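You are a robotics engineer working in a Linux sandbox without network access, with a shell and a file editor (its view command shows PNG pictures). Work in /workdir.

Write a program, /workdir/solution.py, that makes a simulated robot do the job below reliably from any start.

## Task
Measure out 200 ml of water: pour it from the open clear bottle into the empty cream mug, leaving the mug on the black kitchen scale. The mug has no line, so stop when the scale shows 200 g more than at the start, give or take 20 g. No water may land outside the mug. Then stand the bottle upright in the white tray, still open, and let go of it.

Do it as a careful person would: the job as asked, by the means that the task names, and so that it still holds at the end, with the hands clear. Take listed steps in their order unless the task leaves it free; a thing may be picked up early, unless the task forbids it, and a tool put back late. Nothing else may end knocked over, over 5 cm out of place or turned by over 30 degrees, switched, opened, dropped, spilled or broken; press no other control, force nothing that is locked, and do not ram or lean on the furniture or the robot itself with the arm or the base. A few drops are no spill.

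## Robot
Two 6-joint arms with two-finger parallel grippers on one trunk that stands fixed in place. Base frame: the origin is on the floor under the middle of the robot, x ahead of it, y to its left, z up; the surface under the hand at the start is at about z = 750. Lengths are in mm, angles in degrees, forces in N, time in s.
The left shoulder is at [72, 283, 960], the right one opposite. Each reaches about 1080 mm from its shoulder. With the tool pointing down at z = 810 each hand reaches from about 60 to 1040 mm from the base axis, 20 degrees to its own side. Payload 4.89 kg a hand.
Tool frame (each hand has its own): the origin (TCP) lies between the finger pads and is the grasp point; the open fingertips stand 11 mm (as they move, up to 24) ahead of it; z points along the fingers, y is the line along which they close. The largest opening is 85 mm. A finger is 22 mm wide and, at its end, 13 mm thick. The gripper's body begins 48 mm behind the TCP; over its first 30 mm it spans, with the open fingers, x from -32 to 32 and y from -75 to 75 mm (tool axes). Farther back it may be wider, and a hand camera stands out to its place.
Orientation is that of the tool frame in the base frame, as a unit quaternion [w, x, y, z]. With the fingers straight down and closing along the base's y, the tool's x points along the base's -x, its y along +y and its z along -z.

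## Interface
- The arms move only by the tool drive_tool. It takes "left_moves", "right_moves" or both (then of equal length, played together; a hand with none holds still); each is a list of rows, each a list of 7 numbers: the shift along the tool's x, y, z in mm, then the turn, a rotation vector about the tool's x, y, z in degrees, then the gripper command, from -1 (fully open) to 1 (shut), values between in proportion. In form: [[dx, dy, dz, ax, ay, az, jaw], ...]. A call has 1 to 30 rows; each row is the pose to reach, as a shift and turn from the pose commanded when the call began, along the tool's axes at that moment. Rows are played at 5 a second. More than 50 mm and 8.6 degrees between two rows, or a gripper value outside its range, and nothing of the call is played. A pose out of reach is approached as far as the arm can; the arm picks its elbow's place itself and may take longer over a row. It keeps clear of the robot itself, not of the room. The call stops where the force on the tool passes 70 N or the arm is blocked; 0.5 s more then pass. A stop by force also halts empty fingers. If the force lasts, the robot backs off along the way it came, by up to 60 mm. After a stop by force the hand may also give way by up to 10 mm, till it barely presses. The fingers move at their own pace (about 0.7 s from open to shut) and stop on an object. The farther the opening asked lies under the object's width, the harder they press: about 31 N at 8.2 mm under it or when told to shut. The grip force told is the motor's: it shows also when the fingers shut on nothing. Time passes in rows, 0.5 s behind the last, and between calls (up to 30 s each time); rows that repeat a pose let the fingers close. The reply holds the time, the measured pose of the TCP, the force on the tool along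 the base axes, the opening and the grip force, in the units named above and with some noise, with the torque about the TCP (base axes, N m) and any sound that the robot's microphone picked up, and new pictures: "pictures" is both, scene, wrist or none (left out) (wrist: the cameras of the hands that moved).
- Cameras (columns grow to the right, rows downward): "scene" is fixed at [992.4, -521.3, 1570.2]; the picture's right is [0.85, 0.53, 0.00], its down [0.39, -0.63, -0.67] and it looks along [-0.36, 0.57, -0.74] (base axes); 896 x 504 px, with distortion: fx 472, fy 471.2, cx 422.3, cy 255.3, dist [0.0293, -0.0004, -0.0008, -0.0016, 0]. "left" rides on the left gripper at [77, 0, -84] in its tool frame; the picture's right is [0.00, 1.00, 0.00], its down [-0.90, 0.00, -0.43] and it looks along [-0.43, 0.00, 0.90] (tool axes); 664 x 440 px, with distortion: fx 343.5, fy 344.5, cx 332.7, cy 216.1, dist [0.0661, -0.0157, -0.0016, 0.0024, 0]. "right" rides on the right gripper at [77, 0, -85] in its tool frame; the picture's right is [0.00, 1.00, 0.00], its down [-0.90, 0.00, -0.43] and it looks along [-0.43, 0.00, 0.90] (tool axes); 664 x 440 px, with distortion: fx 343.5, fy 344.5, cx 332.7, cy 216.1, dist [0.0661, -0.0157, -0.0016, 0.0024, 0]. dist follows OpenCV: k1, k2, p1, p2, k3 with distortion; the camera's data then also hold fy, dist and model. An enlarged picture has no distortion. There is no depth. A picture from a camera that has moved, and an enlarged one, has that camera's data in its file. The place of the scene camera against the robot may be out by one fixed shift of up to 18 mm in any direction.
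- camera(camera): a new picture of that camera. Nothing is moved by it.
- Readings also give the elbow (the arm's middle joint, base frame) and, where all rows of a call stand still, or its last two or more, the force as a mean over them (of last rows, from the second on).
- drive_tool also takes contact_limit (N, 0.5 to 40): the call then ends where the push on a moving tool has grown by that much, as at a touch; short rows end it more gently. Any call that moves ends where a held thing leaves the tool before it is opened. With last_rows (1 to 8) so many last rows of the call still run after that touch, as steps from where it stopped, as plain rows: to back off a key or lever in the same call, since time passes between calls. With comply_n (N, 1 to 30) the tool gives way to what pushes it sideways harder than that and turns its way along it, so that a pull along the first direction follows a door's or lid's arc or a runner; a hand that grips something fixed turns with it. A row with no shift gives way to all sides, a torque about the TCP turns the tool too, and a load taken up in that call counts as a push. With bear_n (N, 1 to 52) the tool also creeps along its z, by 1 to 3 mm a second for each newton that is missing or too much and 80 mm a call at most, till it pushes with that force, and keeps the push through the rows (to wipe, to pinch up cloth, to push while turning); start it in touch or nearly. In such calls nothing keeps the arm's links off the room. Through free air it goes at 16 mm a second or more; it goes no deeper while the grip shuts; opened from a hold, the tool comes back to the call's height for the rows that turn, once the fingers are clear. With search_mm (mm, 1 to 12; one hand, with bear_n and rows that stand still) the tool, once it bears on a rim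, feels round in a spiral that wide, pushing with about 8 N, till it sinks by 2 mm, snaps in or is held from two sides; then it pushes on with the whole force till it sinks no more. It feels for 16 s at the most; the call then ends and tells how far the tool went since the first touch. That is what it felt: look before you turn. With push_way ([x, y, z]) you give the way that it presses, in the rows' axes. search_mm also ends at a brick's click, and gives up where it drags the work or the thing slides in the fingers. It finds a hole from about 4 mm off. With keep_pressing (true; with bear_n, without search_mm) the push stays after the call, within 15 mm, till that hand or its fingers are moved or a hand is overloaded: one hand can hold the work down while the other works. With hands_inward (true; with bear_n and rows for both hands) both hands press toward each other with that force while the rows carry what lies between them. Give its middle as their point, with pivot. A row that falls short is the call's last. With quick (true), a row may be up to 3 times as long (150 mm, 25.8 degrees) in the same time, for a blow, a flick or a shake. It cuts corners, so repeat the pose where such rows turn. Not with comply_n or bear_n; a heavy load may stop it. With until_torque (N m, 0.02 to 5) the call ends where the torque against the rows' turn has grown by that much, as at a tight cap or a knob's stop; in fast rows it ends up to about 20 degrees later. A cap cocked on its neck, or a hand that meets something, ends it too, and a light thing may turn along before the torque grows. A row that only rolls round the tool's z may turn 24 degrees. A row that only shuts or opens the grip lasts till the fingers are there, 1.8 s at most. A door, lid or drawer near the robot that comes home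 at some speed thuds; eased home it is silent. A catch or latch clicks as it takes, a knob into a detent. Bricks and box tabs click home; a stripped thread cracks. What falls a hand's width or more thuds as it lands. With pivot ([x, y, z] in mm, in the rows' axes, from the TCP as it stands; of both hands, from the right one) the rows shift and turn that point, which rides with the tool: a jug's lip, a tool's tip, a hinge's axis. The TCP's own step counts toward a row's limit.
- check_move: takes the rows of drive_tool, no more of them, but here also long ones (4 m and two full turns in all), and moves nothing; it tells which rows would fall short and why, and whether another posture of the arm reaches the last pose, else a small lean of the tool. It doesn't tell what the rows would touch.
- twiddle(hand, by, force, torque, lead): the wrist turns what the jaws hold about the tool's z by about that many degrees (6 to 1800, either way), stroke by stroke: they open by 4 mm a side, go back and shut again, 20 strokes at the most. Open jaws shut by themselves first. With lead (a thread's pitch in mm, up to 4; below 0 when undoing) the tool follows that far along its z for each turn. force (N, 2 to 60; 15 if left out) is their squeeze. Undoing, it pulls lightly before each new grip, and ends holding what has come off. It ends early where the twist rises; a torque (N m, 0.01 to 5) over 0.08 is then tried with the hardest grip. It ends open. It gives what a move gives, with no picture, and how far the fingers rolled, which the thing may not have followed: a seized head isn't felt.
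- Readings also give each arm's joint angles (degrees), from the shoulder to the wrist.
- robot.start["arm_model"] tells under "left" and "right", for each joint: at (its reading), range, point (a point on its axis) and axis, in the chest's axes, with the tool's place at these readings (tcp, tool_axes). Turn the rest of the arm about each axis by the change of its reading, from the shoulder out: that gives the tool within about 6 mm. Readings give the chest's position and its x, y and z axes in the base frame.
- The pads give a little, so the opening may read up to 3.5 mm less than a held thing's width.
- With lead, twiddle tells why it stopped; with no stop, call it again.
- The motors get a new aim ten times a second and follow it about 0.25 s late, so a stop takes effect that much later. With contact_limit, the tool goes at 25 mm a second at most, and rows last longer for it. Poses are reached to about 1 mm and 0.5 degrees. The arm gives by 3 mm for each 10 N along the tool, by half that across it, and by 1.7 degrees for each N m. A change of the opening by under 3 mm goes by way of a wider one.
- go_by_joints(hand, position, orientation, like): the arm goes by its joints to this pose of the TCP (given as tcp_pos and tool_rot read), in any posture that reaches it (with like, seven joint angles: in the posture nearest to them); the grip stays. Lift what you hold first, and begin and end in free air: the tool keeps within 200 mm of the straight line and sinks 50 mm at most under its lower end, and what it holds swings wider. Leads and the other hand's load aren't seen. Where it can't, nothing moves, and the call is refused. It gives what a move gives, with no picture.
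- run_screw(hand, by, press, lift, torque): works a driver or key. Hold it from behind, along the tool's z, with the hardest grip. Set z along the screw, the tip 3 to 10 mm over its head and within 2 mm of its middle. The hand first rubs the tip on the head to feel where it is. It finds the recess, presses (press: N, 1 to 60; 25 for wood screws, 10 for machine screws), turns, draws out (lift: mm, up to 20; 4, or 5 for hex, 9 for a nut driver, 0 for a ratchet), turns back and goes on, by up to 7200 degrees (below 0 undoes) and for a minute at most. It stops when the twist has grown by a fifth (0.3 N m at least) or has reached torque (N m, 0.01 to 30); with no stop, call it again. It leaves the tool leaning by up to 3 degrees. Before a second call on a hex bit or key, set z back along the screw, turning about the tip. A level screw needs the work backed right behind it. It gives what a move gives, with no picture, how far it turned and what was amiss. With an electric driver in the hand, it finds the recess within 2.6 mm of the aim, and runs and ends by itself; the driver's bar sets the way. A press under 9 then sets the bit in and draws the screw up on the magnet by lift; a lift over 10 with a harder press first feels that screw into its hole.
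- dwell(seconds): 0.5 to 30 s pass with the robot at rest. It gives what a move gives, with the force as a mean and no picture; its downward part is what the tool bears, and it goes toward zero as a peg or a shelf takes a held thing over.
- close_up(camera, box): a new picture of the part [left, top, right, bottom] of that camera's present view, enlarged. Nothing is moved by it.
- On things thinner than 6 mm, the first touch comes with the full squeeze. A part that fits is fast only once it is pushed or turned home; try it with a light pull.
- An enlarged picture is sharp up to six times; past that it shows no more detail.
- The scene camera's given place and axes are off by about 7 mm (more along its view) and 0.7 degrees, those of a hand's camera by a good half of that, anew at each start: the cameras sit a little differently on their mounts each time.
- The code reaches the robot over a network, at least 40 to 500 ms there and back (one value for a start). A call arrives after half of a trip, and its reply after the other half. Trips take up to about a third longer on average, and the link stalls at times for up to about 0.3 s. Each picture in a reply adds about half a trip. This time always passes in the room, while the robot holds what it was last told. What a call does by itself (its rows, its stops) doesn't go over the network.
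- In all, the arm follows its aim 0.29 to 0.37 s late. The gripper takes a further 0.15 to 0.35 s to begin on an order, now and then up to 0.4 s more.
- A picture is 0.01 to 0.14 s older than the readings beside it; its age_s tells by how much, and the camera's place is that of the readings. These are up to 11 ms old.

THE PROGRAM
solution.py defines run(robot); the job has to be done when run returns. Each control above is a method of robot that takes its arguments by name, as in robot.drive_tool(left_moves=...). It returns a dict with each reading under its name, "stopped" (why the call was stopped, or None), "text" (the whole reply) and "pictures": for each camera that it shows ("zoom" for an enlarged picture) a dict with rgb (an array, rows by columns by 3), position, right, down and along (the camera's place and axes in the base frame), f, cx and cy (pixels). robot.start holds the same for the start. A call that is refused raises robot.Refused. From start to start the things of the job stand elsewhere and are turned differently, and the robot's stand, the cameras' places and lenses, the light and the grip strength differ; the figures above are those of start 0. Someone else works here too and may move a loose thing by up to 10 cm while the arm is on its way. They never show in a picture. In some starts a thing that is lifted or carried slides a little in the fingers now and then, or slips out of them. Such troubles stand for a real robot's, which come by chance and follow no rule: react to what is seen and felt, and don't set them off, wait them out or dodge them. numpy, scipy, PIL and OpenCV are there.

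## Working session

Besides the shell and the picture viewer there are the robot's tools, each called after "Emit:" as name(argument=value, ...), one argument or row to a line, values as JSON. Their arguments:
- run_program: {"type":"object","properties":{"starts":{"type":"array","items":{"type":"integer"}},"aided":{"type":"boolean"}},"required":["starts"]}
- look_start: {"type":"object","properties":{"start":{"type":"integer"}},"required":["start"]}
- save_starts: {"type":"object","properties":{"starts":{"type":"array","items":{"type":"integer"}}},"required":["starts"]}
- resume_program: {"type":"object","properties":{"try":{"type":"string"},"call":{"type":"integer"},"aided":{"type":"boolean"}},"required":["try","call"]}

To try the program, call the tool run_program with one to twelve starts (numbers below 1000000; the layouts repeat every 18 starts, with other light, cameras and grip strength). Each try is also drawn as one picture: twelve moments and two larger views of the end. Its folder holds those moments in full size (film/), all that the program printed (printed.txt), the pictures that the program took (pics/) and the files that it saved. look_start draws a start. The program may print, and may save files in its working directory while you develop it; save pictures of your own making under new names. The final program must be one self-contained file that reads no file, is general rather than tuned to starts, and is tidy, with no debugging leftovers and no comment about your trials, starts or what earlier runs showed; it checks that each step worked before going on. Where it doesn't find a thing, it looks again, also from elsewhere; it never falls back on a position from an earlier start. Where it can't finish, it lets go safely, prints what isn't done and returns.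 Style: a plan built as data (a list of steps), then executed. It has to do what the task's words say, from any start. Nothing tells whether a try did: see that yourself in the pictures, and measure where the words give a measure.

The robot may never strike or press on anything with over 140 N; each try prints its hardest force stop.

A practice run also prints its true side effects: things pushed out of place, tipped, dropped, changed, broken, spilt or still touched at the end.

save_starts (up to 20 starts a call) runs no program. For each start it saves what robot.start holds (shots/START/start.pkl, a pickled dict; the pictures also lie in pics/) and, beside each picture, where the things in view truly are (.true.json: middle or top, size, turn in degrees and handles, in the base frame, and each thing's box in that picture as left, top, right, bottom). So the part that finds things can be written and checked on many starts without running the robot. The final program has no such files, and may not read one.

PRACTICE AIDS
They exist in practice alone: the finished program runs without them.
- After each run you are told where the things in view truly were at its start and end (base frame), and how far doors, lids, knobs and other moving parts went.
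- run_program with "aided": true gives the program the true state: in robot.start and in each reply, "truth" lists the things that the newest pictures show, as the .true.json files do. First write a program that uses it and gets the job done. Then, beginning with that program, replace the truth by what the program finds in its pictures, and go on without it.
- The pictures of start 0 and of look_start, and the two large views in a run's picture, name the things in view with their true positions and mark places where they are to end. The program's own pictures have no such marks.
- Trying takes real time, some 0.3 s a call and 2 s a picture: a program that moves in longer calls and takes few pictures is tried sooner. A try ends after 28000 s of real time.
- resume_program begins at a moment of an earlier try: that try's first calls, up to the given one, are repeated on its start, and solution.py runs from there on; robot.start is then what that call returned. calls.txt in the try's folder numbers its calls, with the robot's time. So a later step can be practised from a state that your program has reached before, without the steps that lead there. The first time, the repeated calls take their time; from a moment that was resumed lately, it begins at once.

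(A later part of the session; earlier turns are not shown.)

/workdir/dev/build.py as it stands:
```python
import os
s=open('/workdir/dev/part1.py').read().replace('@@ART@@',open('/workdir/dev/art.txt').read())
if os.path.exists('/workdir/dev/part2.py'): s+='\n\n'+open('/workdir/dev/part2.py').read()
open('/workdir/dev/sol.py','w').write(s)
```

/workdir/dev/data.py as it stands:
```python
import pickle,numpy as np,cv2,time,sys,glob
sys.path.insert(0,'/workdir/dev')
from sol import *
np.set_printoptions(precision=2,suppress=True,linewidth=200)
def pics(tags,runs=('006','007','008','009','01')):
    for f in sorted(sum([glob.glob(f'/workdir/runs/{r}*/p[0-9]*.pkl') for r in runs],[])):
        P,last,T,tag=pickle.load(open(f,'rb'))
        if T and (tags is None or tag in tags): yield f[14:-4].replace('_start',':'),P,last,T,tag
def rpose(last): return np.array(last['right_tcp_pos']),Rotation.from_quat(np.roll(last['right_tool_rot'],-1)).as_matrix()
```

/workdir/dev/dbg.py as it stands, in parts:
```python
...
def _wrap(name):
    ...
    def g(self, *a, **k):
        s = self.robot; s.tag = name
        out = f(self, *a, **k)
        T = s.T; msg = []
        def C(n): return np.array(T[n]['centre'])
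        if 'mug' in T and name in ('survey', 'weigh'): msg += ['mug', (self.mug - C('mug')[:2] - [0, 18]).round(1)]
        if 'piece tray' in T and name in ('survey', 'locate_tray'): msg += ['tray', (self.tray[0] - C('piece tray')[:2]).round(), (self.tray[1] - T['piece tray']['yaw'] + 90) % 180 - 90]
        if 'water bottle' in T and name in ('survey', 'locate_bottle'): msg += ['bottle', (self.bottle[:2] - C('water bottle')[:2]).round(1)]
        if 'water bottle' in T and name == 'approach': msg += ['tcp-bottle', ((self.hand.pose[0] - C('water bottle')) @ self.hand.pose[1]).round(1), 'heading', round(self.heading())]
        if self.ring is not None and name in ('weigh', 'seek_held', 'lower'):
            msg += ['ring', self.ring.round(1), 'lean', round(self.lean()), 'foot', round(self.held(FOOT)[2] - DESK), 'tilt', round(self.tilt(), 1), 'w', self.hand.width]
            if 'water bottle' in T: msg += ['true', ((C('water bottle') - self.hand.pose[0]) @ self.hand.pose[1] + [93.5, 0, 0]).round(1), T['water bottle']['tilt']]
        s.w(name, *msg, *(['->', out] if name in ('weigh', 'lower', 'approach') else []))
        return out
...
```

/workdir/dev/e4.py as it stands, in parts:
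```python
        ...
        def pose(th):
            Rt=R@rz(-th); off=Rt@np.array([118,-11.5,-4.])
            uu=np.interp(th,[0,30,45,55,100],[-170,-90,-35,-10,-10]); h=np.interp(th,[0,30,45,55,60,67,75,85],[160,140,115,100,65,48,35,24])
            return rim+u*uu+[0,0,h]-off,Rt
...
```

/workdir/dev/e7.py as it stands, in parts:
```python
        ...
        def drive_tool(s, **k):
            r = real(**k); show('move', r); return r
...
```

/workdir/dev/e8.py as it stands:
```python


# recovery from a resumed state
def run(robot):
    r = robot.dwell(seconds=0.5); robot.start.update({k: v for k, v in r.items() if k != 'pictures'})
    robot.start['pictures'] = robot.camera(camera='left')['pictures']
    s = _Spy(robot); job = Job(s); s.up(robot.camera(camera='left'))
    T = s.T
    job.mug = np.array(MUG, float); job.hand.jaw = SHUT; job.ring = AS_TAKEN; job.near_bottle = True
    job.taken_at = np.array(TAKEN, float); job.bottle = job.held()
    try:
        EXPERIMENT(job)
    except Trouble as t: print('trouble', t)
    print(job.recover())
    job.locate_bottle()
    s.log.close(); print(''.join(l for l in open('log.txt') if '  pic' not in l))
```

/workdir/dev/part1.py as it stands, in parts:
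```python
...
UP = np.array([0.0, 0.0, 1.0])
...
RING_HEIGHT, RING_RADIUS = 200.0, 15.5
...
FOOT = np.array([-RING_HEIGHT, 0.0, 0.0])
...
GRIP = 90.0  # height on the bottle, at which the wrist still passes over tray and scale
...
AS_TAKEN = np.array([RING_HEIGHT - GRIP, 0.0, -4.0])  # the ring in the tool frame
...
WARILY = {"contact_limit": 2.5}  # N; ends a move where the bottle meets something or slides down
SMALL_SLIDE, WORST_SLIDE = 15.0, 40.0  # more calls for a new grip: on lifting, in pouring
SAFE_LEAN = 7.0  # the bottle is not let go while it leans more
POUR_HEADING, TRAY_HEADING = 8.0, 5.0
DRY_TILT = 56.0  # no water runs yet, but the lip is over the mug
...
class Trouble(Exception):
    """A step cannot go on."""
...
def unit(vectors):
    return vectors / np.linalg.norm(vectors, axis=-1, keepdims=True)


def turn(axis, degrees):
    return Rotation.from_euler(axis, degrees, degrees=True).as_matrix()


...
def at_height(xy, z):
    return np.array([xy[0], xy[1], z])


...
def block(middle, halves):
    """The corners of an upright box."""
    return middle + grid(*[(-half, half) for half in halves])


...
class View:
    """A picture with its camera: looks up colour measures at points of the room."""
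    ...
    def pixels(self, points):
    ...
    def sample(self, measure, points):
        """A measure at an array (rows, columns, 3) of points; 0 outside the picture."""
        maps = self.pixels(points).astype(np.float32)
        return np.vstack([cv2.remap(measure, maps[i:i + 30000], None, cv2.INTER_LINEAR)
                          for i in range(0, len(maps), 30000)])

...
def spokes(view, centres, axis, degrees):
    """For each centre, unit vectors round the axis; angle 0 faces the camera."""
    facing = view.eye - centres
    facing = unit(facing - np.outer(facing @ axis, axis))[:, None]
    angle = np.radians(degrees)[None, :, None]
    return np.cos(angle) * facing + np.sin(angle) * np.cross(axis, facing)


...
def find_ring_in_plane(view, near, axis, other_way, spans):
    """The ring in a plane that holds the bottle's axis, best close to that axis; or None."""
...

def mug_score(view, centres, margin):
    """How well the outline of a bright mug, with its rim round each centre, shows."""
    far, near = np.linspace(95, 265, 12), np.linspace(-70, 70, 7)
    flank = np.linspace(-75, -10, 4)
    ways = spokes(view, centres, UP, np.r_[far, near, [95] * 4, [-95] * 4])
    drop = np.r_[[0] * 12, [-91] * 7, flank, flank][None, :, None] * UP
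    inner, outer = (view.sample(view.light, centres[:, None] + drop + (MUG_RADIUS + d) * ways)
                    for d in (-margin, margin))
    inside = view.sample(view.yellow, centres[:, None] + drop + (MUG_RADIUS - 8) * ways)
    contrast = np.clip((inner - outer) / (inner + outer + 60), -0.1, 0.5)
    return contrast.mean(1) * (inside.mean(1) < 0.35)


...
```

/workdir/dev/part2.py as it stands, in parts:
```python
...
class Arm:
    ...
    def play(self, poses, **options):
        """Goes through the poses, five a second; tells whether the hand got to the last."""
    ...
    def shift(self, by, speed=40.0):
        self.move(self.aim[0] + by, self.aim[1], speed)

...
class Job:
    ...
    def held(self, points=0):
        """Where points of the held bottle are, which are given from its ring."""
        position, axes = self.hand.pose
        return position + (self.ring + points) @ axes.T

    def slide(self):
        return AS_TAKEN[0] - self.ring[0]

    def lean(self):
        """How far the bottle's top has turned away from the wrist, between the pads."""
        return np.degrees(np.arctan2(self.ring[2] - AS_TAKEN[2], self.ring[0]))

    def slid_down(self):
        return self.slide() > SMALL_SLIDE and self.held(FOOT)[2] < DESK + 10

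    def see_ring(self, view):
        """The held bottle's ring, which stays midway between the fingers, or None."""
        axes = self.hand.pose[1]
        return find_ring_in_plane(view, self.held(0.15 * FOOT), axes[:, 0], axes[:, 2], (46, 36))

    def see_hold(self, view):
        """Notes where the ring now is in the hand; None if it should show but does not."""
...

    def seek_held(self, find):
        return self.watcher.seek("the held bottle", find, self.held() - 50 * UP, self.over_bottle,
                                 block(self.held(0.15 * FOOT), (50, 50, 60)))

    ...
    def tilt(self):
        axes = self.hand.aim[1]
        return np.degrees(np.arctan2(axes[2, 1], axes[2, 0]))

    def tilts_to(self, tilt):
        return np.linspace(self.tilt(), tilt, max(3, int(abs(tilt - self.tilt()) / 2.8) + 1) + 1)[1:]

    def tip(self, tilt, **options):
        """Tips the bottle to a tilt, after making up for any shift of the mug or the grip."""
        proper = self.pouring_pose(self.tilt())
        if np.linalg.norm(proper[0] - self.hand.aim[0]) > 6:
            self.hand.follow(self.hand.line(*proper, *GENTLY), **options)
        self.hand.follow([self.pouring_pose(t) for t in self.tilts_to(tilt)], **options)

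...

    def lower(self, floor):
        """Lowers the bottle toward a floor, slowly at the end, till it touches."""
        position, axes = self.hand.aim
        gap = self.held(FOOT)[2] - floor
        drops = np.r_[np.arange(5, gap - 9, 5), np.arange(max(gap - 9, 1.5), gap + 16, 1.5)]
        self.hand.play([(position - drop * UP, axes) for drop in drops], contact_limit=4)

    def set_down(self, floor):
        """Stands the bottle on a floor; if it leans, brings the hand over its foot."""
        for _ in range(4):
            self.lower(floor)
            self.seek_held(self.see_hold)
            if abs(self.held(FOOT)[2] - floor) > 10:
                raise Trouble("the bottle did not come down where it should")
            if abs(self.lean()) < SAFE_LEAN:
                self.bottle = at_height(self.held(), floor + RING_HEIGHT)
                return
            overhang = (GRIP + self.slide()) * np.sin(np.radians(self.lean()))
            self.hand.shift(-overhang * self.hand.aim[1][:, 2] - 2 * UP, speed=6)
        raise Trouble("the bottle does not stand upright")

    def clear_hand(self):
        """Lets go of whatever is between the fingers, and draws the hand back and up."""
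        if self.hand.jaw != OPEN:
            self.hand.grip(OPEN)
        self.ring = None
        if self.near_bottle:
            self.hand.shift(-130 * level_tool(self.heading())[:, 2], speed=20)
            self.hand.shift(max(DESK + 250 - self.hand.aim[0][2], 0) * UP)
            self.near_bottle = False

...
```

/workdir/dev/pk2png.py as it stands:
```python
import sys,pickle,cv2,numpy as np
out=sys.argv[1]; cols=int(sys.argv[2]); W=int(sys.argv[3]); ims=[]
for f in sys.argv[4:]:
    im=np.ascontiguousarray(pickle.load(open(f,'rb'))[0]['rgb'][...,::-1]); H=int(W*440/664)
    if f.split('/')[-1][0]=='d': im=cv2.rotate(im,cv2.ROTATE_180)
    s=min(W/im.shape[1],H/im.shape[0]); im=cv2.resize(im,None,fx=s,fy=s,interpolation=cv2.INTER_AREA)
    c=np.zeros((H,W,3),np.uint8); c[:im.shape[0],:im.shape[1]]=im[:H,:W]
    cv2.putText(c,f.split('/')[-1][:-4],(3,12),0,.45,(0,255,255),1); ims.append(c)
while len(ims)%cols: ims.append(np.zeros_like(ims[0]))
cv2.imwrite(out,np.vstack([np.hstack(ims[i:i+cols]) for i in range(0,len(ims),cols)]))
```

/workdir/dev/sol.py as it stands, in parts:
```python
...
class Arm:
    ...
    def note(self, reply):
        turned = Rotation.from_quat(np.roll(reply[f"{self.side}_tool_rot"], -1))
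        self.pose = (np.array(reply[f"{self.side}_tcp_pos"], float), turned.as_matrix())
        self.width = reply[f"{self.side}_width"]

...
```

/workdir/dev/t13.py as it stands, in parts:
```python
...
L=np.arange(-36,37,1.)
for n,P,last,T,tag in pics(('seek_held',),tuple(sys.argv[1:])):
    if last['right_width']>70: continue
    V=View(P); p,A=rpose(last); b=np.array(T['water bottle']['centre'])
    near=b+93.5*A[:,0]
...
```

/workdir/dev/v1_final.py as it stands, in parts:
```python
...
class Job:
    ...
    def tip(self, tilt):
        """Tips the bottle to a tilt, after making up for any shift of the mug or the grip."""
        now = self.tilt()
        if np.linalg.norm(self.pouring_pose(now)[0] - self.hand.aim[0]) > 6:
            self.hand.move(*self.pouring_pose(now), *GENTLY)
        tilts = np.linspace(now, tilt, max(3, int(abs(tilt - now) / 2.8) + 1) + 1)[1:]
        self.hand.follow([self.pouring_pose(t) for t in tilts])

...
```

```bash
cd /workdir/dev; cat > t14.py <<'E'
from data import *
def sc(view, ring, axes, lean, hs, ri, ro, cap, ang):
    axis=axes@turn('y',-lean)[:,0]
    heights=np.tile(hs,2)[:,None]
    line=ring+(heights-RING_HEIGHT)*axis
    sides=spokes(view,ring[None],axis,np.repeat([-ang,ang],len(hs)))
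    inner,outer=(view.sample(view.light,line+r*sides) for r in (ri,ro))
    d=(inner-outer)/(inner+outer+60)
    return np.minimum(np.abs(d),cap).mean(), np.clip(d,0,cap).mean()
L=np.arange(-30,31,1.)
D=[]
for n,P,last,T,tag in pics(('seek_held',),('006','008','009','012')):
    if last['right_width']>70: continue
    V=View(P); p,A=rpose(last); b=np.array(T['water bottle']['centre'])
    r=find_ring_in_plane(V,b+93.5*A[:,0],A[:,0],A[:,2],(20,36))
    if r is None: continue
    t=T['water bottle']['tilt']; D.append((n,V,r,A,t*(1 if n.startswith('012') else -1)))
print(len(D))
for hs in (np.arange(10,111,10),np.arange(8,137,4)):
  for ri,ro in ((28,37),(29,35),(27,38)):
    for cap in (.15,.3):
        S=np.array([[sc(V,r,A,l,hs,ri,ro,cap,85) for l in L] for n,V,r,A,t in D]); t=np.array([d[4] for d in D])
        o=[]
        for s in (S[...,0],S[...,0]+S[...,1]):
            e=np.abs(L[s.argmax(1)]-t); o.append((round(float(np.sqrt((e**2).mean())),1),np.sort(e)[-4:].tolist()))
        print(len(hs),ri,ro,cap,o)
E
python t14.py
```

```text
95
11 28 37 0.15 [(4.0, [5.0, 10.0, 20.0, 27.0]), (2.7, [7.0, 9.0, 10.0, 11.0])]
11 28 37 0.3 [(3.4, [5.0, 5.0, 10.0, 27.0]), (2.6, [8.0, 9.0, 10.0, 11.0])]
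11 29 35 0.15 [(3.5, [5.0, 10.0, 10.0, 27.0]), (2.3, [6.0, 6.0, 8.0, 9.0])]
11 29 35 0.3 [(3.4, [8.0, 8.0, 10.0, 27.0]), (1.9, [4.0, 6.0, 8.0, 9.0])]
11 27 38 0.15 [(4.4, [6.0, 7.0, 26.0, 26.0]), (3.0, [9.0, 9.0, 10.0, 11.0])]
11 27 38 0.3 [(5.0, [9.0, 20.0, 26.0, 26.0]), (2.7, [9.0, 9.0, 10.0, 11.0])]
33 28 37 0.15 [(1.9, [4.0, 5.0, 8.0, 9.0]), (3.7, [4.0, 8.0, 10.0, 30.0])]
33 28 37 0.3 [(1.8, [4.0, 4.0, 8.0, 9.0]), (3.6, [4.0, 8.0, 10.0, 30.0])]
33 29 35 0.15 [(1.5, [3.0, 5.0, 6.0, 8.0]), (1.8, [5.0, 5.0, 8.0, 9.0])]
33 29 35 0.3 [(3.2, [4.0, 9.0, 9.0, 27.0]), (1.7, [4.0, 5.0, 8.0, 9.0])]
33 27 38 0.15 [(2.1, [5.0, 5.0, 8.0, 9.0]), (2.5, [7.0, 8.0, 9.0, 9.0])]
33 27 38 0.3 [(3.3, [4.0, 5.0, 9.0, 26.0]), (2.3, [5.0, 8.0, 8.0, 9.0])]
```

```bash
cd /workdir/dev; python - <<'E'
s=open('part1.py').read()
s=s.replace('''def mug_score(''','''def find_lean(view, ring, axes):
    """By how much the bottle's flanks show its top turned from the tool's x toward its z."""
    drops = np.tile(np.arange(8, 137, 4) - RING_HEIGHT, 2)[:, None]

    def sharpness(lean):
        axis = axes @ turn("y", -lean)[:, 0]
        sides = spokes(view, ring[None], axis, np.repeat([-85, 85], len(drops) // 2))
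        inner, outer = (view.sample(view.light, ring + drops * axis + r * sides) for r in (29, 35))
        return np.minimum(np.abs(inner - outer) / (inner + outer + 60), 0.15).mean()

    return max(range(-30, 31), key=lambda lean: sharpness(lean) - abs(lean) / 2000)


def mug_score(''',1)
s=s.replace("SAFE_LEAN = 7.0  # the bottle is not let go while it leans more","SAFE_LEAN = 8.0  # the bottle is not let go while it leans more")
open('part1.py','w').write(s)
s=open('part2.py').read()
old=s[s.index('    def lean(self):'):s.index('    def slid_down(self):')]
s=s.replace(old,'')
s=s.replace('''    def seek_held(self, find):
''','''    def see_lean(self, view):
        if self.see_hold(view) is None:
            return None
        return find_lean(view, self.held(), self.hand.pose[1])

    def seek_held(self, find):
''')
s=s.replace('block(self.held(0.15 * FOOT), (50, 50, 60)))','block(self.held(0.45 * FOOT), (50, 50, 115)))')
old=s[s.index('    def lower(self, floor):'):s.index('    def clear_hand(self):')]
s=s.replace(old,'''    def lower(self, floor):
        """Lowers the bottle toward a floor, slowly at the end; tells whether it touched."""
        position, axes = self.hand.aim
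        gap = max(self.held(FOOT)[2] - floor, 0)
        drops = np.r_[np.arange(5, gap - 9, 5), np.arange(max(gap - 9, 1.5), gap + 16, 1.5)]
        return not self.hand.play([(position - drop * UP, axes) for drop in drops], contact_limit=4)

    def set_down(self, floor):
        """Stands the bottle on a floor; if it leans, brings the hand over its foot."""
        for _ in range(4):
            touched = self.lower(floor)
            lean = self.seek_held(self.see_lean)
            if not touched or self.held(FOOT)[2] > floor + 10:
                raise Trouble("the bottle did not come down where it should")
            if abs(lean) <= SAFE_LEAN:
                self.bottle = at_height(self.held(), floor + RING_HEIGHT)
                return
            overhang = (GRIP + self.slide()) * np.sin(np.radians(lean))
            self.hand.shift(-overhang * self.hand.aim[1][:, 2] - 2 * UP, speed=6)
        raise Trouble("the bottle does not stand upright")

''')
s=s.replace('''        return np.linspace(self.tilt(), tilt, max(3, int(abs(tilt - self.tilt()) / 2.8) + 1) + 1)[1:]
''','''        now = self.tilt()
        return np.linspace(now, tilt, max(3, int(abs(tilt - now) / 2.8) + 1) + 1)[1:]
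''')
open('part2.py','w').write(s)
s=open('dbg.py').read()
s=s.replace("'lean', round(self.lean()), ","")
s=s.replace("if name in ('weigh', 'lower', 'approach') else []","if name in ('weigh', 'lower') or isinstance(out, int) else []")
open('dbg.py','w').write(s)
E
python build.py; awk 'length>100{print FILENAME":"FNR": "length}' sol.py; python -c "import sol"
cd ..; cat dev/sol.py dev/dbg.py dev/e8.py > solution.py; cat >> solution.py <<'E'
MUG, TAKEN = (828, 150), (762, -83)
def EXPERIMENT(job): pass
E
```

```text
(no output)
```

Emit:
resume_program(
  try="010_start206",
  call=25,
  aided=true,
)

```text
start 206: the program ran to its end; ended at 89 s after 31 calls; force stops 0; side effects: none; picture: runs/013_start206/film.png
truly, at the start (base frame, mm): water bottle middle [762.0, -83.0, 856.0], turned 123.0 degrees; mug middle [828.0, 132.0, 815.0], turned -90.0 degrees; piece tray middle [820.0, -374.0, 761.0], turned -91.0 degrees; kitchen scale tare button middle [724.0, 95.0, 769.0], slid to -0.0 (shut 0.0, open 2.0); kitchen scale middle [810.0, 150.0, 759.0], turned -90.0 degrees
truly, at the end (base frame, mm): water bottle middle [796.0, -54.0, 856.0], turned 126.0 degrees; mug middle [828.0, 132.0, 815.0], turned -90.0 degrees; piece tray middle [820.0, -374.0, 761.0], turned -91.0 degrees; kitchen scale tare button middle [724.0, 95.0, 769.0], slid to -0.0 (shut 0.0, open 2.0); kitchen scale middle [810.0, 150.0, 759.0], turned -90.0 degrees; camera shutter middle [1073.0, 141.0, 1225.0], slid to 22.0 (shut 0.0, open 22.0); lid middle [850.0, 350.0, 756.0], turned -90.0 degrees; read key middle [1049.0, -144.0, 782.0], slid to -0.0 (shut 0.0, open 2.0); top brick middle [1025.0, 164.0, 787.0], turned -92.0 degrees; hint key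 middle [1049.0, -178.0, 781.0], slid to -0.0 (shut 0.0, open 2.0); middle brick middle [1025.0, 164.0, 777.0], turned -92.0 degrees
truly, parts that move: kitchen scale tare button slides from 0 (shut) to 2 (open) mm: -0 at the start, -0 to -0 on the way, -0 at the end; camera shutter slides from 0 (shut) to 22 (open) mm: 22 at the start, 22 to 22 on the way, 22 at the end; read key slides from 0 (shut) to 2 (open) mm: -0 at the start, -0 to -0 on the way, -0 at the end; hint key slides from 0 (shut) to 2 (open) mm: -0 at the start, -0 to -0 on the way, -0 at the end; new key slides from 0 (shut) to 2 (open) mm: -0 at the start, -0 to -0 on the way, -0 at the end; save key slides from 0 (shut) to 2 (open) mm: -0 at the start, -0 to -0 on the way, -0 at the end; level dial turns from 0 (shut) to 70 (open) degrees: 0 at the start, 0 to 0 on the way, 0 at the end
put the bottle down: the bottle has slid down in the fingers
put the bottle down: the right hand was held up on its way
put the bottle down: the right hand was held up on its way
True
46.2 seek_held ring [78.  -0.  33.5] foot 26 tilt 0.6 w 56.2 true [ 51.3   3.4 -21.1] 25
48.0 seek_held ring [26.5 -0.  22.5] foot -25 tilt 0.6 w 56.2 true [ 51.3   3.4 -21.1] 25
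49.7 seek_held ring [30.5 -0.  23. ] foot -21 tilt 0.6 w 56.2 true [ 51.3   3.4 -21.1] 25
51.7   guarded 10 F [0.8, -1.9, 2.6] [0.5, -2.8, 1.6] w 55.5 30.9 stopped in row 4 ( [858.2, -27.9, 898.9]
51.7 lower ring [30.5 -0.  23. ] foot -21 tilt 1.1 w 55.5 true [ 50.5   3.4 -21. ] 25 -> True
51.7 seek_held ring [30.5 -0.  23. ] foot -21 tilt 1.1 w 55.5 true [ 50.5   3.4 -21. ] 25 -> 30
60.1 seek_held ring [ 30.  -0. -13.] foot -15 tilt -0.1 w 54.1 true [47.1  4.3 -0.1] 14
61.8   guarded 10 F [0.2, 0.5, 21.4] [-0.1, -1.5, 1.4] w 53.5 32.9 stopped in row 3 ( [774.7, -38.4, 905.7]
61.8 lower ring [ 30.  -0. -13.] foot -14 tilt 0.3 w 53.5 true [46.8  4.4 -0.8] 13 -> True
63.2 seek_held ring [ 30.  -0. -13.] foot -14 tilt 0.3 w 53.5 true [46.8  4.4 -0.8] 13 -> 14
68.2   guarded 10 F [-0.6, -1.3, 4.9] [-0.6, -1.6, 0.3] w 48.3 37.1 stopped in row 3 ( [732.8, -45.1, 906.0]
68.2 lower ring [ 30.  -0. -13.] foot -14 tilt 0.4 w 48.3 true [42.5  4.  10.7] 28 -> True
69.8 seek_held ring [ 22.   -0.  -30.5] foot -22 tilt 0.4 w 48.3 true [43.5  4.2 11.6] 27 -> -27
77.0 seek_held ring [27.5 -0.  -3. ] foot -8 tilt 0.6 w 47.3 true [ 36.9   4.5 -12.7] 8
78.9   guarded 10 F [-1.9, -1.6, 20.6] [0.4, -0.6, 2.2] w 47.3 33.5 stopped in row 4 ( [812.8, -33.6, 914.9]
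78.9 lower ring [27.5 -0.  -3. ] foot -8 tilt 0.5 w 47.3 true [ 36.6   4.2 -12.8] 8 -> True
81.1 seek_held ring [29. -0. -5.] foot -6 tilt 0.5 w 47.3 true [ 36.6   5.2 -12.9] 7 -> 8
88.8 locate_bottle bottle [-3.3  2.4]
```

```bash
cd /workdir/dev; cat > t15.py <<'E'
from data import *
ims=[]
for n,P,last,T,tag in pics(('seek_held',),('013','012')):
    if last['right_width']>70: continue
    V=View(P); p,A=rpose(last); b=np.array(T['water bottle']['centre'])
    r=find_ring_in_plane(V,p+A@[35,0,0],A[:,0],A[:,2],(25,40))
    im=np.ascontiguousarray(P['rgb'][...,::-1]).copy()
    if r is not None:
        l=find_lean(V,r,A); axis=A@turn('y',-l)[:,0]
        for h in range(8,137,8):
            for s in spokes(V,r[None],axis,np.array([-85,85]))[0]:
                cv2.circle(im,tuple(V.pixels(r+(h-200)*axis+32*s).astype(int).tolist()),2,(0,0,255),-1)
        cv2.circle(im,tuple(V.pixels(r).astype(int).tolist()),3,(0,255,0),-1)
        cv2.putText(im,f"{n} {l} true {T['water bottle']['tilt']} {((r-p)@A).round()}",(5,25),0,.8,(0,255,255),2)
    cv2.circle(im,tuple(V.pixels(b).astype(int).tolist()),3,(255,0,0),-1)
    s=min(420/im.shape[1],300/im.shape[0]); im=cv2.resize(im,None,fx=s,fy=s,interpolation=cv2.INTER_AREA)
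    c=np.zeros((300,420,3),np.uint8); c[:im.shape[0],:im.shape[1]]=im; ims.append(c)
while len(ims)%3: ims.append(0*ims[0])
cv2.imwrite('/tmp/a.png',np.vstack([np.hstack(ims[i:i+3]) for i in range(0,len(ims),3)]))
E
python t15.py
```

```text
(no output)
```

View /tmp/a.png

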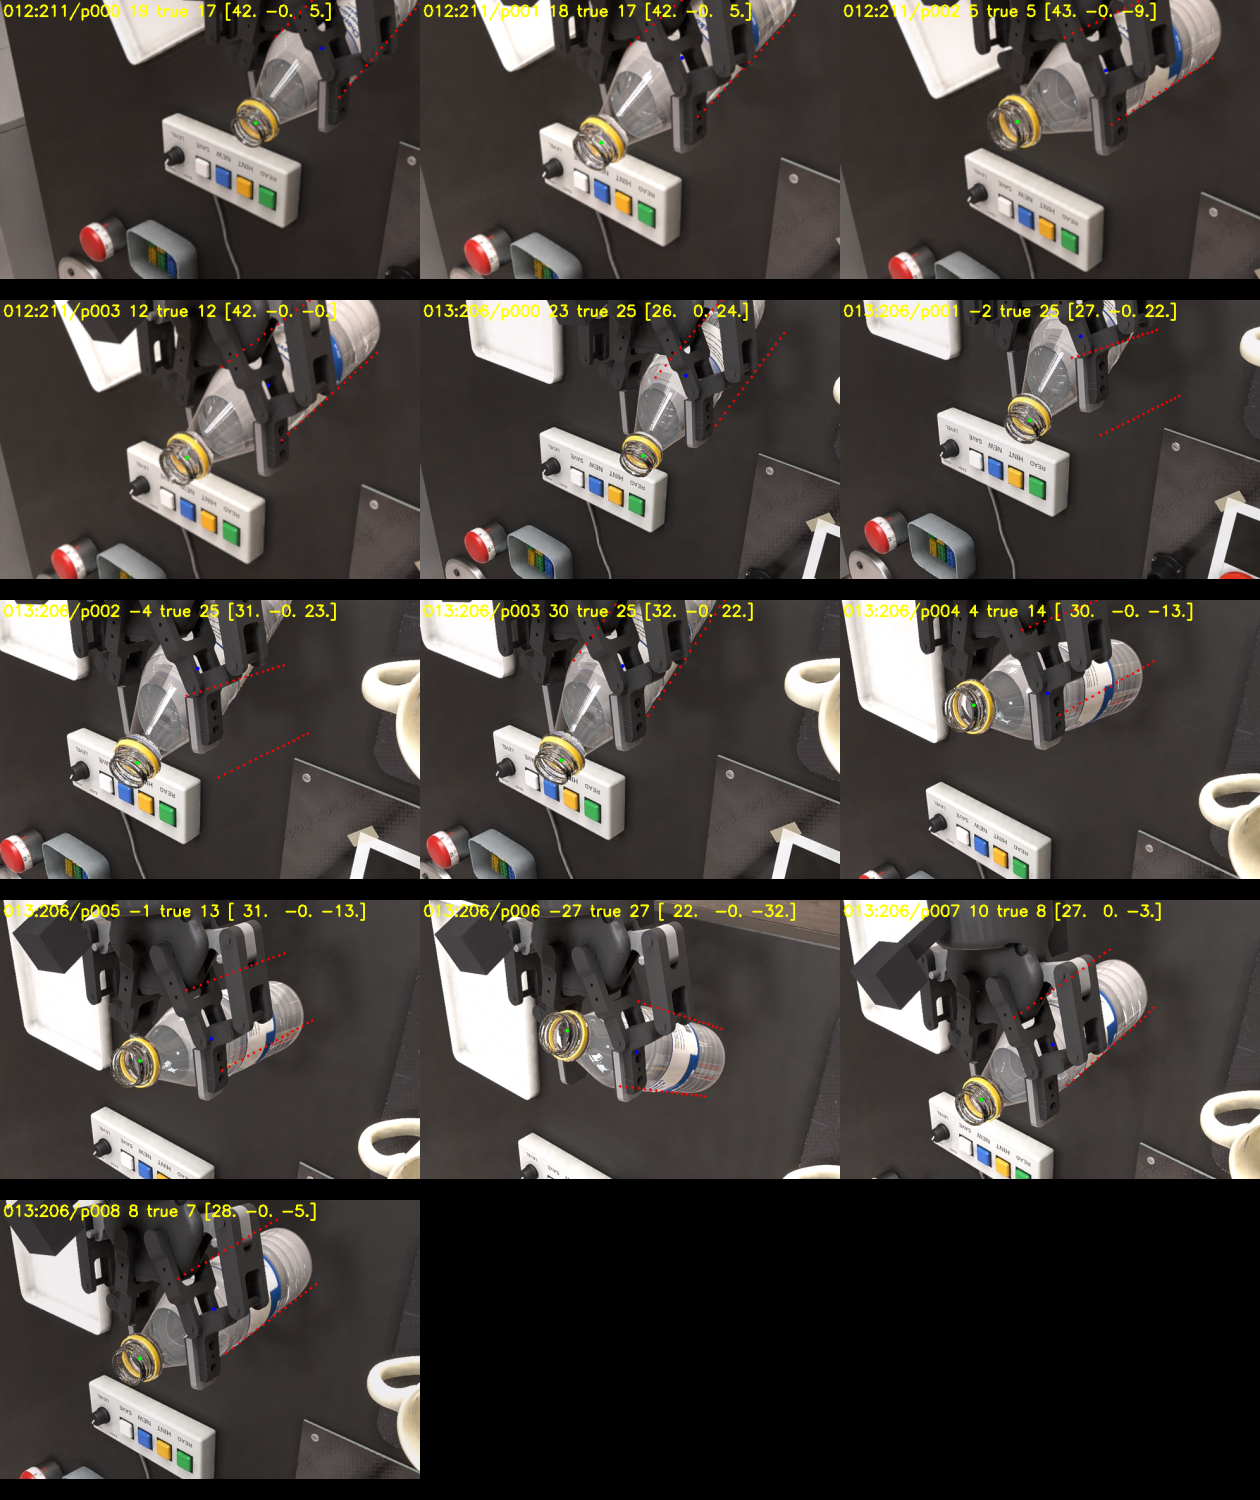

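```bash
cd /workdir/dev; cat > t14.py <<'E'
from data import *
hs=np.arange(8,137,4)
def sc(view, ring, axes, lean, ri, ro):
    axis=axes@turn('y',-lean)[:,0]
    heights=np.tile(hs,2)[:,None]
    line=ring+(heights-RING_HEIGHT)*axis
    sides=spokes(view,ring[None],axis,np.repeat([-85,85],len(hs)))
    inner,outer=(view.sample(view.light,line+r*sides) for r in (ri,ro))
    d=(inner-outer)/(inner+outer+60)
    return np.minimum(np.abs(d),.15).mean(), np.clip(d,0,.15).mean()
L=np.arange(-30,31,1.)
D=[]
for n,P,last,T,tag in pics(('seek_held',),('006','008','009','012','013')):
    if last['right_width']>70: continue
    V=View(P); p,A=rpose(last); b=np.array(T['water bottle']['centre'])
    r=find_ring_in_plane(V,b+93.5*A[:,0] if n<'012' else p+A@[35,0,0],A[:,0],A[:,2],(25,36))
    if r is None: continue
    t=T['water bottle']['tilt']; q=(r-p)@A
    D.append((n,V,r,A,t*np.sign((r-b)@A[:,2]),np.degrees(np.arctan2(q[2]+4,q[0]))))
t=np.array([d[4] for d in D]); pr=np.clip(np.array([d[5] for d in D]),-30,30)
print(len(D), 'prior err', np.sort(np.abs(pr-t))[-5:])
for ri,ro in ((29,35),(28,37)):
  S=np.array([[[sc(V,r+k*unit(V.eye-r),A,l,ri,ro) for k in (-8,0,8,16)] for l in L] for n,V,r,A,_,_ in D])
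  for name,s in (('abs',S[:,:,1,0]),('abs depth',S[...,0].max(2)),('both depth',S.mean(3).max(2))):
    for w in (0,.0005,.001,.002):
        e=np.abs(L[(s-w*np.abs(L-pr[:,None])).argmax(1)]-t); o=np.argsort(e)[-4:]
        print(ri,name,w,round(float(np.sqrt((e**2).mean())),1),[(e[i].item(),D[i][0]) for i in o])
E
python t14.py
```

```text
104 prior err [ 5.92  6.49  7.64  8.02 10.97]
29 abs 0 4.5 [(8.0, '006:16/p047'), (18.0, '013:206/p004'), (27.0, '013:206/p001'), (27.0, '013:206/p005')]
29 abs 0.0005 2.8 [(7.0, '013:206/p004'), (8.0, '006:16/p047'), (12.0, '013:206/p005'), (19.0, '013:206/p001')]
29 abs 0.001 1.9 [(5.0, '013:206/p003'), (7.0, '013:206/p004'), (8.0, '006:16/p047'), (8.0, '013:206/p005')]
29 abs 0.002 1.8 [(5.0, '013:206/p001'), (5.0, '013:206/p002'), (8.0, '006:16/p047'), (8.0, '013:206/p005')]
29 abs depth 0 4.4 [(8.0, '006:16/p046'), (18.0, '013:206/p004'), (26.0, '013:206/p005'), (27.0, '013:206/p001')]
29 abs depth 0.0005 2.7 [(7.0, '013:206/p004'), (8.0, '006:16/p047'), (8.0, '006:16/p046'), (19.0, '013:206/p001')]
29 abs depth 0.001 2.0 [(6.0, '013:206/p005'), (7.0, '013:206/p004'), (8.0, '006:16/p046'), (8.0, '006:16/p047')]
29 abs depth 0.002 1.9 [(5.0, '013:206/p001'), (6.0, '013:206/p005'), (8.0, '006:16/p046'), (8.0, '006:16/p047')]
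29 both depth 0 3.7 [(8.0, '006:16/p046'), (8.0, '006:16/p047'), (17.0, '013:206/p004'), (27.0, '013:206/p001')]
29 both depth 0.0005 2.1 [(6.0, '013:206/p005'), (7.0, '013:206/p004'), (8.0, '006:16/p046'), (8.0, '006:16/p047')]
29 both depth 0.001 2.1 [(6.0, '013:206/p005'), (7.0, '013:206/p004'), (8.0, '006:16/p046'), (8.0, '006:16/p047')]
29 both depth 0.002 2.1 [(6.0, '013:206/p005'), (7.0, '013:206/p004'), (8.0, '006:16/p046'), (8.0, '006:16/p047')]
28 abs 0 4.5 [(9.0, '006:16/p046'), (17.0, '013:206/p004'), (26.0, '013:206/p001'), (27.0, '013:206/p005')]
28 abs 0.0005 2.7 [(6.0, '013:206/p005'), (8.0, '006:16/p047'), (9.0, '006:16/p046'), (17.0, '013:206/p004')]
28 abs 0.001 2.7 [(6.0, '013:206/p005'), (8.0, '006:16/p047'), (9.0, '006:16/p046'), (17.0, '013:206/p004')]
28 abs 0.002 2.0 [(5.0, '013:206/p001'), (6.0, '013:206/p005'), (8.0, '006:16/p047'), (9.0, '006:16/p046')]
28 abs depth 0 4.5 [(9.0, '006:16/p046'), (17.0, '013:206/p004'), (26.0, '013:206/p001'), (27.0, '013:206/p005')]
28 abs depth 0.0005 2.7 [(6.0, '013:206/p005'), (8.0, '006:16/p047'), (9.0, '006:16/p046'), (17.0, '013:206/p004')]
28 abs depth 0.001 2.2 [(6.0, '013:206/p005'), (7.0, '013:206/p004'), (8.0, '006:16/p047'), (9.0, '006:16/p046')]
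28 abs depth 0.002 2.1 [(5.0, '013:206/p001'), (6.0, '013:206/p005'), (8.0, '006:16/p047'), (9.0, '006:16/p046')]
28 both depth 0 4.8 [(9.0, '013:206/p005'), (17.0, '013:206/p004'), (25.0, '008:2/p040'), (30.0, '006:0/p045')]
28 both depth 0.0005 2.8 [(6.0, '013:206/p005'), (8.0, '006:16/p047'), (9.0, '006:16/p046'), (17.0, '013:206/p004')]
28 both depth 0.001 2.8 [(6.0, '013:206/p005'), (8.0, '006:16/p047'), (9.0, '006:16/p046'), (17.0, '013:206/p004')]
28 both depth 0.002 2.3 [(6.0, '013:206/p005'), (7.0, '013:206/p004'), (8.0, '006:16/p047'), (9.0, '006:16/p046')]
```

```bash
cd /workdir/dev; python - <<'E'
s=open('part1.py').read()
s=s.replace('''def find_lean(view, ring, axes):
    """By how much the bottle's flanks show its top turned from the tool's x toward its z."""
''','''def find_lean(view, ring, axes, likely):
    """By how much the bottle's flanks show its top turned from the tool's x toward its z."""
''')
s=s.replace("sharpness(lean) - abs(lean) / 2000)","sharpness(lean) - 0.0015 * abs(lean - likely))")
open('part1.py','w').write(s)
s=open('part2.py').read()
s=s.replace('''        return find_lean(view, self.held(), self.hand.pose[1])
''','''        about_pads = np.degrees(np.arctan2(self.ring[2] - AS_TAKEN[2], self.ring[0]))
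        return find_lean(view, self.held(), self.hand.pose[1], about_pads)
''')
s=s.replace("self.held(0.15 * FOOT), axes[:, 0], axes[:, 2], (46, 36))","self.held(0.18 * FOOT), axes[:, 0], axes[:, 2], (54, 36))")
s=s.replace('''        for _ in range(4):
            touched =''','''        for _ in range(6):
            touched =''')
s=s.replace('''            overhang = (GRIP + self.slide()) * np.sin(np.radians(lean))
''','''            overhang = np.clip(0.8 * (GRIP + self.slide()) * np.sin(np.radians(lean)), -30, 30)
''')
open('part2.py','w').write(s)
E
python build.py; awk 'length>100{print FILENAME":"FNR": "length}' sol.py; python -c "import sol"
cd ..; cat dev/sol.py dev/dbg.py dev/e8.py > solution.py; cat >> solution.py <<'E'
MUG, TAKEN = (740, 168), (764, -11)
def EXPERIMENT(job):
    job.watcher.height_error += job.held()[2] - job.seek_held(job.see_ring)[2]
    try:
        job.tip(DRY_TILT, **WARILY)
    finally:
        print('tilt', job.tilt())
        r = job.robot.dwell(seconds=1); print(r['right_force'], r['right_width'])
        job.robot.camera(camera='left'); print(job.robot.T['water bottle'], job.hand.pose[0])
    job.tip(0, **WARILY)
E
```

```text
(no output)
```

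Emit:
resume_program(
  try="010_start211",
  call=21,
  aided=true,
)

```text
start 211: the program ran to its end; ended at 69 s after 17 calls; force stops 0; side effects: none; picture: runs/014_start211/film.png
truly, at the start (base frame, mm): water bottle middle [764.0, -11.0, 856.0], turned -122.0 degrees; mug middle [828.0, 182.0, 815.0], turned -90.0 degrees; piece tray middle [815.0, -315.0, 761.0], turned 120.0 degrees; kitchen scale tare button middle [724.0, 145.0, 769.0], slid to -0.0 (shut 0.0, open 2.0)
truly, at the end (base frame, mm): water bottle middle [765.0, -13.0, 856.0], turned -133.0 degrees; mug middle [828.0, 182.0, 815.0], turned -90.0 degrees; piece tray middle [815.0, -315.0, 761.0], turned 120.0 degrees; kitchen scale tare button middle [724.0, 145.0, 769.0], slid to -0.0 (shut 0.0, open 2.0); kitchen scale middle [810.0, 200.0, 759.0], turned -90.0 degrees; camera shutter middle [1073.0, 191.0, 1225.0], slid to 22.0 (shut 0.0, open 22.0)
truly, parts that move: kitchen scale tare button slides from 0 (shut) to 2 (open) mm: -0 at the start, -0 to -0 on the way, -0 at the end; read key slides from 0 (shut) to 2 (open) mm: -0 at the start, -0 to -0 on the way, -0 at the end; hint key slides from 0 (shut) to 2 (open) mm: -0 at the start, -0 to -0 on the way, -0 at the end; new key slides from 0 (shut) to 2 (open) mm: -0 at the start, -0 to -0 on the way, -0 at the end; save key slides from 0 (shut) to 2 (open) mm: -0 at the start, -0 to -0 on the way, -0 at the end; level dial turns from 0 (shut) to 70 (open) degrees: 0 at the start, 0 to 0 on the way, 0 at the end; camera shutter slides from 0 (shut) to 22 (open) mm: 22 at the start, 22 to 22 on the way, 22 at the end
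tilt 56.0
[0.4, -0.1, -4.3] 59.8
{'name': 'water bottle', 'centre': [754.0, 65.0, 911.0], 'size': [64.0, 64.0, 213.0], 'yaw': -148.0, 'tilt': 56, 'foot_top_z': [815.0, 1008.0]} [760.   52.3 902.2]
True
37.6 seek_held ring [110.   0.  -4.] foot 55 tilt -0.1 w 59.8 true [110.4   0.4  -3.4] 0
41.0   guarded 7 F [-0.1, 0.1, -4.3] [0.1, -0.6, -4.8] w 59.8 29.3  [768.8, -11.5, 881.8]
46.8   guarded 21 F [0.1, -0.6, -4.8] [-0.3, -0.2, -4.9] w 59.8 29.4  [760.0, 52.3, 902.2]
54.7   guarded 21 F [0.4, -0.1, -4.3] [-0.3, -0.3, -4.5] w 59.8 29.4  [769.0, -12.5, 882.5]
54.7 seek_held ring [110.   0.  -4.] foot 43 tilt 0.0 w 59.8 true [110.    0.1  -4.1] 1
59.0   guarded 23 F [-0.3, -0.3, -4.5] [0.5, 0.5, -3.3] w 59.8 29.9 stopped in row 16  [768.8, -12.0, 840.0]
59.0 lower ring [110.   0.  -4.] foot 0 tilt 0.0 w 59.8 true [110.5  -0.5  -3.8] 0 -> True
60.7 seek_held ring [110.   0.  -4.] foot 0 tilt 0.0 w 59.8 true [110.5  -0.5  -3.8] 0 -> 0
68.5 locate_bottle bottle [ 0.8 -0.6]
```

```bash
cd /workdir; cat dev/sol.py dev/dbg.py dev/e8.py > solution.py; cat >> solution.py <<'E'
MUG, TAKEN = (740, 168), (764, -11)
def EXPERIMENT(job):
    job.watcher.height_error += job.held()[2] - job.seek_held(job.see_ring)[2]
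    job.tip(40, **WARILY)
    jaw = 1 - 2 * 64.5 / 85
    r = job.robot.drive_tool(right_moves=[[0] * 6 + [jaw]] * 4 + [[0] * 6 + [1]] * 3); print(r['right_force'], r['right_width'])
    r = job.robot.dwell(seconds=1); print(r['right_force'], r['right_width'], r['right_gripper_force']); job.hand.note(r)
    job.robot.camera(camera='left'); print(job.robot.T['water bottle'], job.hand.pose[0])
E
```

```text
(no output)
```

Emit:
resume_program(
  try="010_start211",
  call=21,
  aided=true,
)

```text
start 211: the program crashed; ended at 96 s after 45 calls; force stops 0; side effects: none; picture: runs/015_start211/film.png
truly, at the start (base frame, mm): water bottle middle [764.0, -11.0, 856.0], turned -122.0 degrees; mug middle [828.0, 182.0, 815.0], turned -90.0 degrees; piece tray middle [815.0, -315.0, 761.0], turned 120.0 degrees; kitchen scale tare button middle [724.0, 145.0, 769.0], slid to -0.0 (shut 0.0, open 2.0)
truly, at the end (base frame, mm): water bottle middle [765.0, 17.0, 856.0], turned -112.0 degrees; mug middle [828.0, 182.0, 815.0], turned -90.0 degrees; piece tray middle [815.0, -315.0, 761.0], turned 120.0 degrees; kitchen scale tare button middle [724.0, 145.0, 769.0], slid to -0.0 (shut 0.0, open 2.0); kitchen scale middle [810.0, 200.0, 759.0], turned -90.0 degrees
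truly, parts that move: kitchen scale tare button slides from 0 (shut) to 2 (open) mm: -0 at the start, -0 to -0 on the way, -0 at the end; read key slides from 0 (shut) to 2 (open) mm: -0 at the start, -0 to -0 on the way, -0 at the end; hint key slides from 0 (shut) to 2 (open) mm: -0 at the start, -0 to -0 on the way, -0 at the end; new key slides from 0 (shut) to 2 (open) mm: -0 at the start, -0 to -0 on the way, -0 at the end; save key slides from 0 (shut) to 2 (open) mm: -0 at the start, -0 to -0 on the way, -0 at the end; level dial turns from 0 (shut) to 70 (open) degrees: 0 at the start, 0 to 0 on the way, 0 at the end; camera shutter slides from 0 (shut) to 22 (open) mm: 22 at the start, 22 to 22 on the way, 22 at the end
[0.7, 0.1, 0.6] 58.9
[-0.2, 0.1, 0.0] 58.9 28.9
{'name': 'water bottle', 'centre': [764.0, 20.0, 860.0], 'size': [64.0, 64.0, 213.0], 'yaw': -133.0, 'tilt': 39, 'foot_top_z': [749.0, 972.0]} [764.8  29.1 871. ]
put the bottle down: the bottle did not come down where it should
put the bottle down: the bottle did not come down where it should
put the bottle down: the bottle did not come down where it should
put the bottle down: the bottle did not come down where it should
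True
Traceback (most recent call last):
  File "solution.py", line 986, in run
    job.locate_bottle()
    ~~~~~~~~~~~~~~~~~^^
  File "solution.py", line 955, in g
    out = f(self, *a, **k)
  File "solution.py", line 554, in locate_bottle
    ray = self.watcher.seek("the standing bottle", find, self.bottle - 50 * UP,
  File "solution.py", line 529, in seek
    raise Unseen(f"{what} cannot be made out")
<run_path>.Unseen: the standing bottle cannot be made out
```

```bash
cd /workdir; cut -c1-170 runs/015_start211/log.txt; cd dev; python pk2png.py /tmp/a.png 3 420 ../runs/015_start211/p00[3-9].pkl ../runs/015_start211/p01[2-3].pkl
```

```text
37.6   pic 0 close_up {'camera': 'left', 'box': [237, 76, 452, 253]}
37.6 seek_held ring [110.   0.  -4.] foot 55 tilt -0.1 w 59.8 true [110.4   0.4  -3.4] 0
40.9   guarded 7 F [-0.1, 0.1, -4.3] [0.0, -0.6, -4.7] w 59.8 29.3  [768.9, -11.3, 881.8]
45.0   guarded 15 F [0.0, -0.6, -4.7] [-0.4, -0.2, -4.9] w 59.8 29.4  [764.4, 29.0, 870.8]
51.5   pic 1 camera {'camera': 'left'}
57.7   pic 2 close_up {'camera': 'left', 'box': [238, 72, 455, 251]}
57.7 seek_held ring [ 79.5  -0.  -24. ] foot 17 tilt 0.0 w 60.6 true [65.  -4.7 -4.9] 14
59.6   pic 3 close_up {'camera': 'left', 'box': [239, 71, 457, 251]}
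59.6 seek_held ring [ 79.5  -0.  -24. ] foot 17 tilt 0.0 w 60.6 true [65.  -4.7 -4.9] 14
62.9   pic 4 close_up {'camera': 'left', 'box': [238, 72, 455, 251]}
62.9 seek_held ring [ 79.5  -0.  -24. ] foot 43 tilt 0.0 w 60.6 true [64.8 -4.3 -4.8] 14
66.5   guarded 7 F [0.6, 0.2, -4.8] [-0.5, -0.6, -5.2] w 60.6 29.7  [767.6, -10.5, 913.9]
68.0   pic 5 close_up {'camera': 'left', 'box': [241, 71, 457, 250]}
68.0 seek_held ring [ 79.5  -0.  -24. ] foot 43 tilt 0.0 w 60.6 true [65.6 -3.9 -3.5] 14
70.7   guarded 23 F [0.6, -0.3, -4.1] [0.0, 0.3, -4.6] w 60.4 28.6 stopped in row 8 ( [767.9, -10.3, 887.4]
70.7 lower ring [ 79.5  -0.  -24. ] foot 17 tilt 0.2 w 60.4 true [65.1 -4.1 -4.9] 14 -> True
71.9   pic 6 close_up {'camera': 'left', 'box': [241, 71, 458, 250]}
71.9 seek_held ring [ 79.5  -0.  -24. ] foot 17 tilt 0.2 w 60.4 true [65.1 -4.1 -4.9] 14 -> -11
71.9   pic 7 close_up {'camera': 'left', 'box': [241, 71, 458, 250]}
71.9 seek_held ring [ 79.5  -0.  -24. ] foot 17 tilt 0.2 w 60.4 true [65.1 -4.1 -4.9] 14
74.0   guarded 18 F [0.2, -0.6, -3.7] [0.4, 0.2, -3.0] w 60.4 29.2 stopped in row 2 ( [768.0, -10.2, 887.4]
74.0 lower ring [ 79.5  -0.  -24. ] foot 17 tilt 0.3 w 60.4 true [65.1 -3.8 -4.1] 14 -> True
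74.0   pic 8 close_up {'camera': 'left', 'box': [241, 71, 458, 250]}
74.0 seek_held ring [ 79.5  -0.  -24. ] foot 17 tilt 0.3 w 60.4 true [65.1 -3.8 -4.1] 14 -> -11
74.0   pic 9 close_up {'camera': 'left', 'box': [241, 71, 458, 250]}
74.0 seek_held ring [ 79.5  -0.  -24. ] foot 17 tilt 0.3 w 60.4 true [65.1 -4.1 -5. ] 14
76.0   guarded 18 F [0.4, 0.2, -3.0] [0.2, 0.5, -3.3] w 60.4 29.1 stopped in row 2 ( [768.2, -10.1, 887.4]
76.0 lower ring [ 79.5  -0.  -24. ] foot 17 tilt 0.2 w 60.4 true [65.1 -3.7 -4.3] 14 -> True
76.0   pic 10 close_up {'camera': 'left', 'box': [241, 71, 458, 250]}
76.0 seek_held ring [ 79.5  -0.  -24. ] foot 17 tilt 0.2 w 60.4 true [65.1 -3.7 -4.3] 14 -> -11
76.0   pic 11 close_up {'camera': 'left', 'box': [241, 71, 458, 250]}
76.0 seek_held ring [ 79.5  -0.  -24. ] foot 17 tilt 0.2 w 60.4 true [65.1 -3.7 -4.3] 13
78.0   guarded 18 F [0.2, 0.5, -3.3] [1.2, 1.4, -3.8] w 60.4 29.2 stopped in row 2 ( [768.4, -10.0, 887.5]
78.0 lower ring [ 79.5  -0.  -24. ] foot 17 tilt 0.2 w 60.4 true [65.  -3.6 -4.6] 13 -> True
78.0   pic 12 close_up {'camera': 'left', 'box': [241, 71, 458, 250]}
78.0 seek_held ring [ 78.5   0.  -21.5] foot 16 tilt 0.2 w 60.4 true [65.  -3.6 -4.6] 13 -> -10
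79.6   guarded 18 F [1.2, 1.4, -3.8] [0.9, 0.2, -3.9] w 60.4 29.0 stopped in row 2 ( [767.9, -10.1, 887.5]
79.6 lower ring [ 78.5   0.  -21.5] foot 16 tilt 0.2 w 60.4 true [65.  -3.9 -5. ] 13 -> True
88.8   pic 13 close_up {'camera': 'left', 'box': [241, 70, 458, 249]}
88.8   pic 14 camera {'camera': 'left'}
91.6   pic 15 close_up {'camera': 'left', 'box': [239, 82, 470, 240]}
91.6   pic 16 camera {'camera': 'left'}
95.0   pic 17 close_up {'camera': 'left', 'box': [260, 79, 432, 236]}
95.0   pic 18 camera {'camera': 'left'}
```

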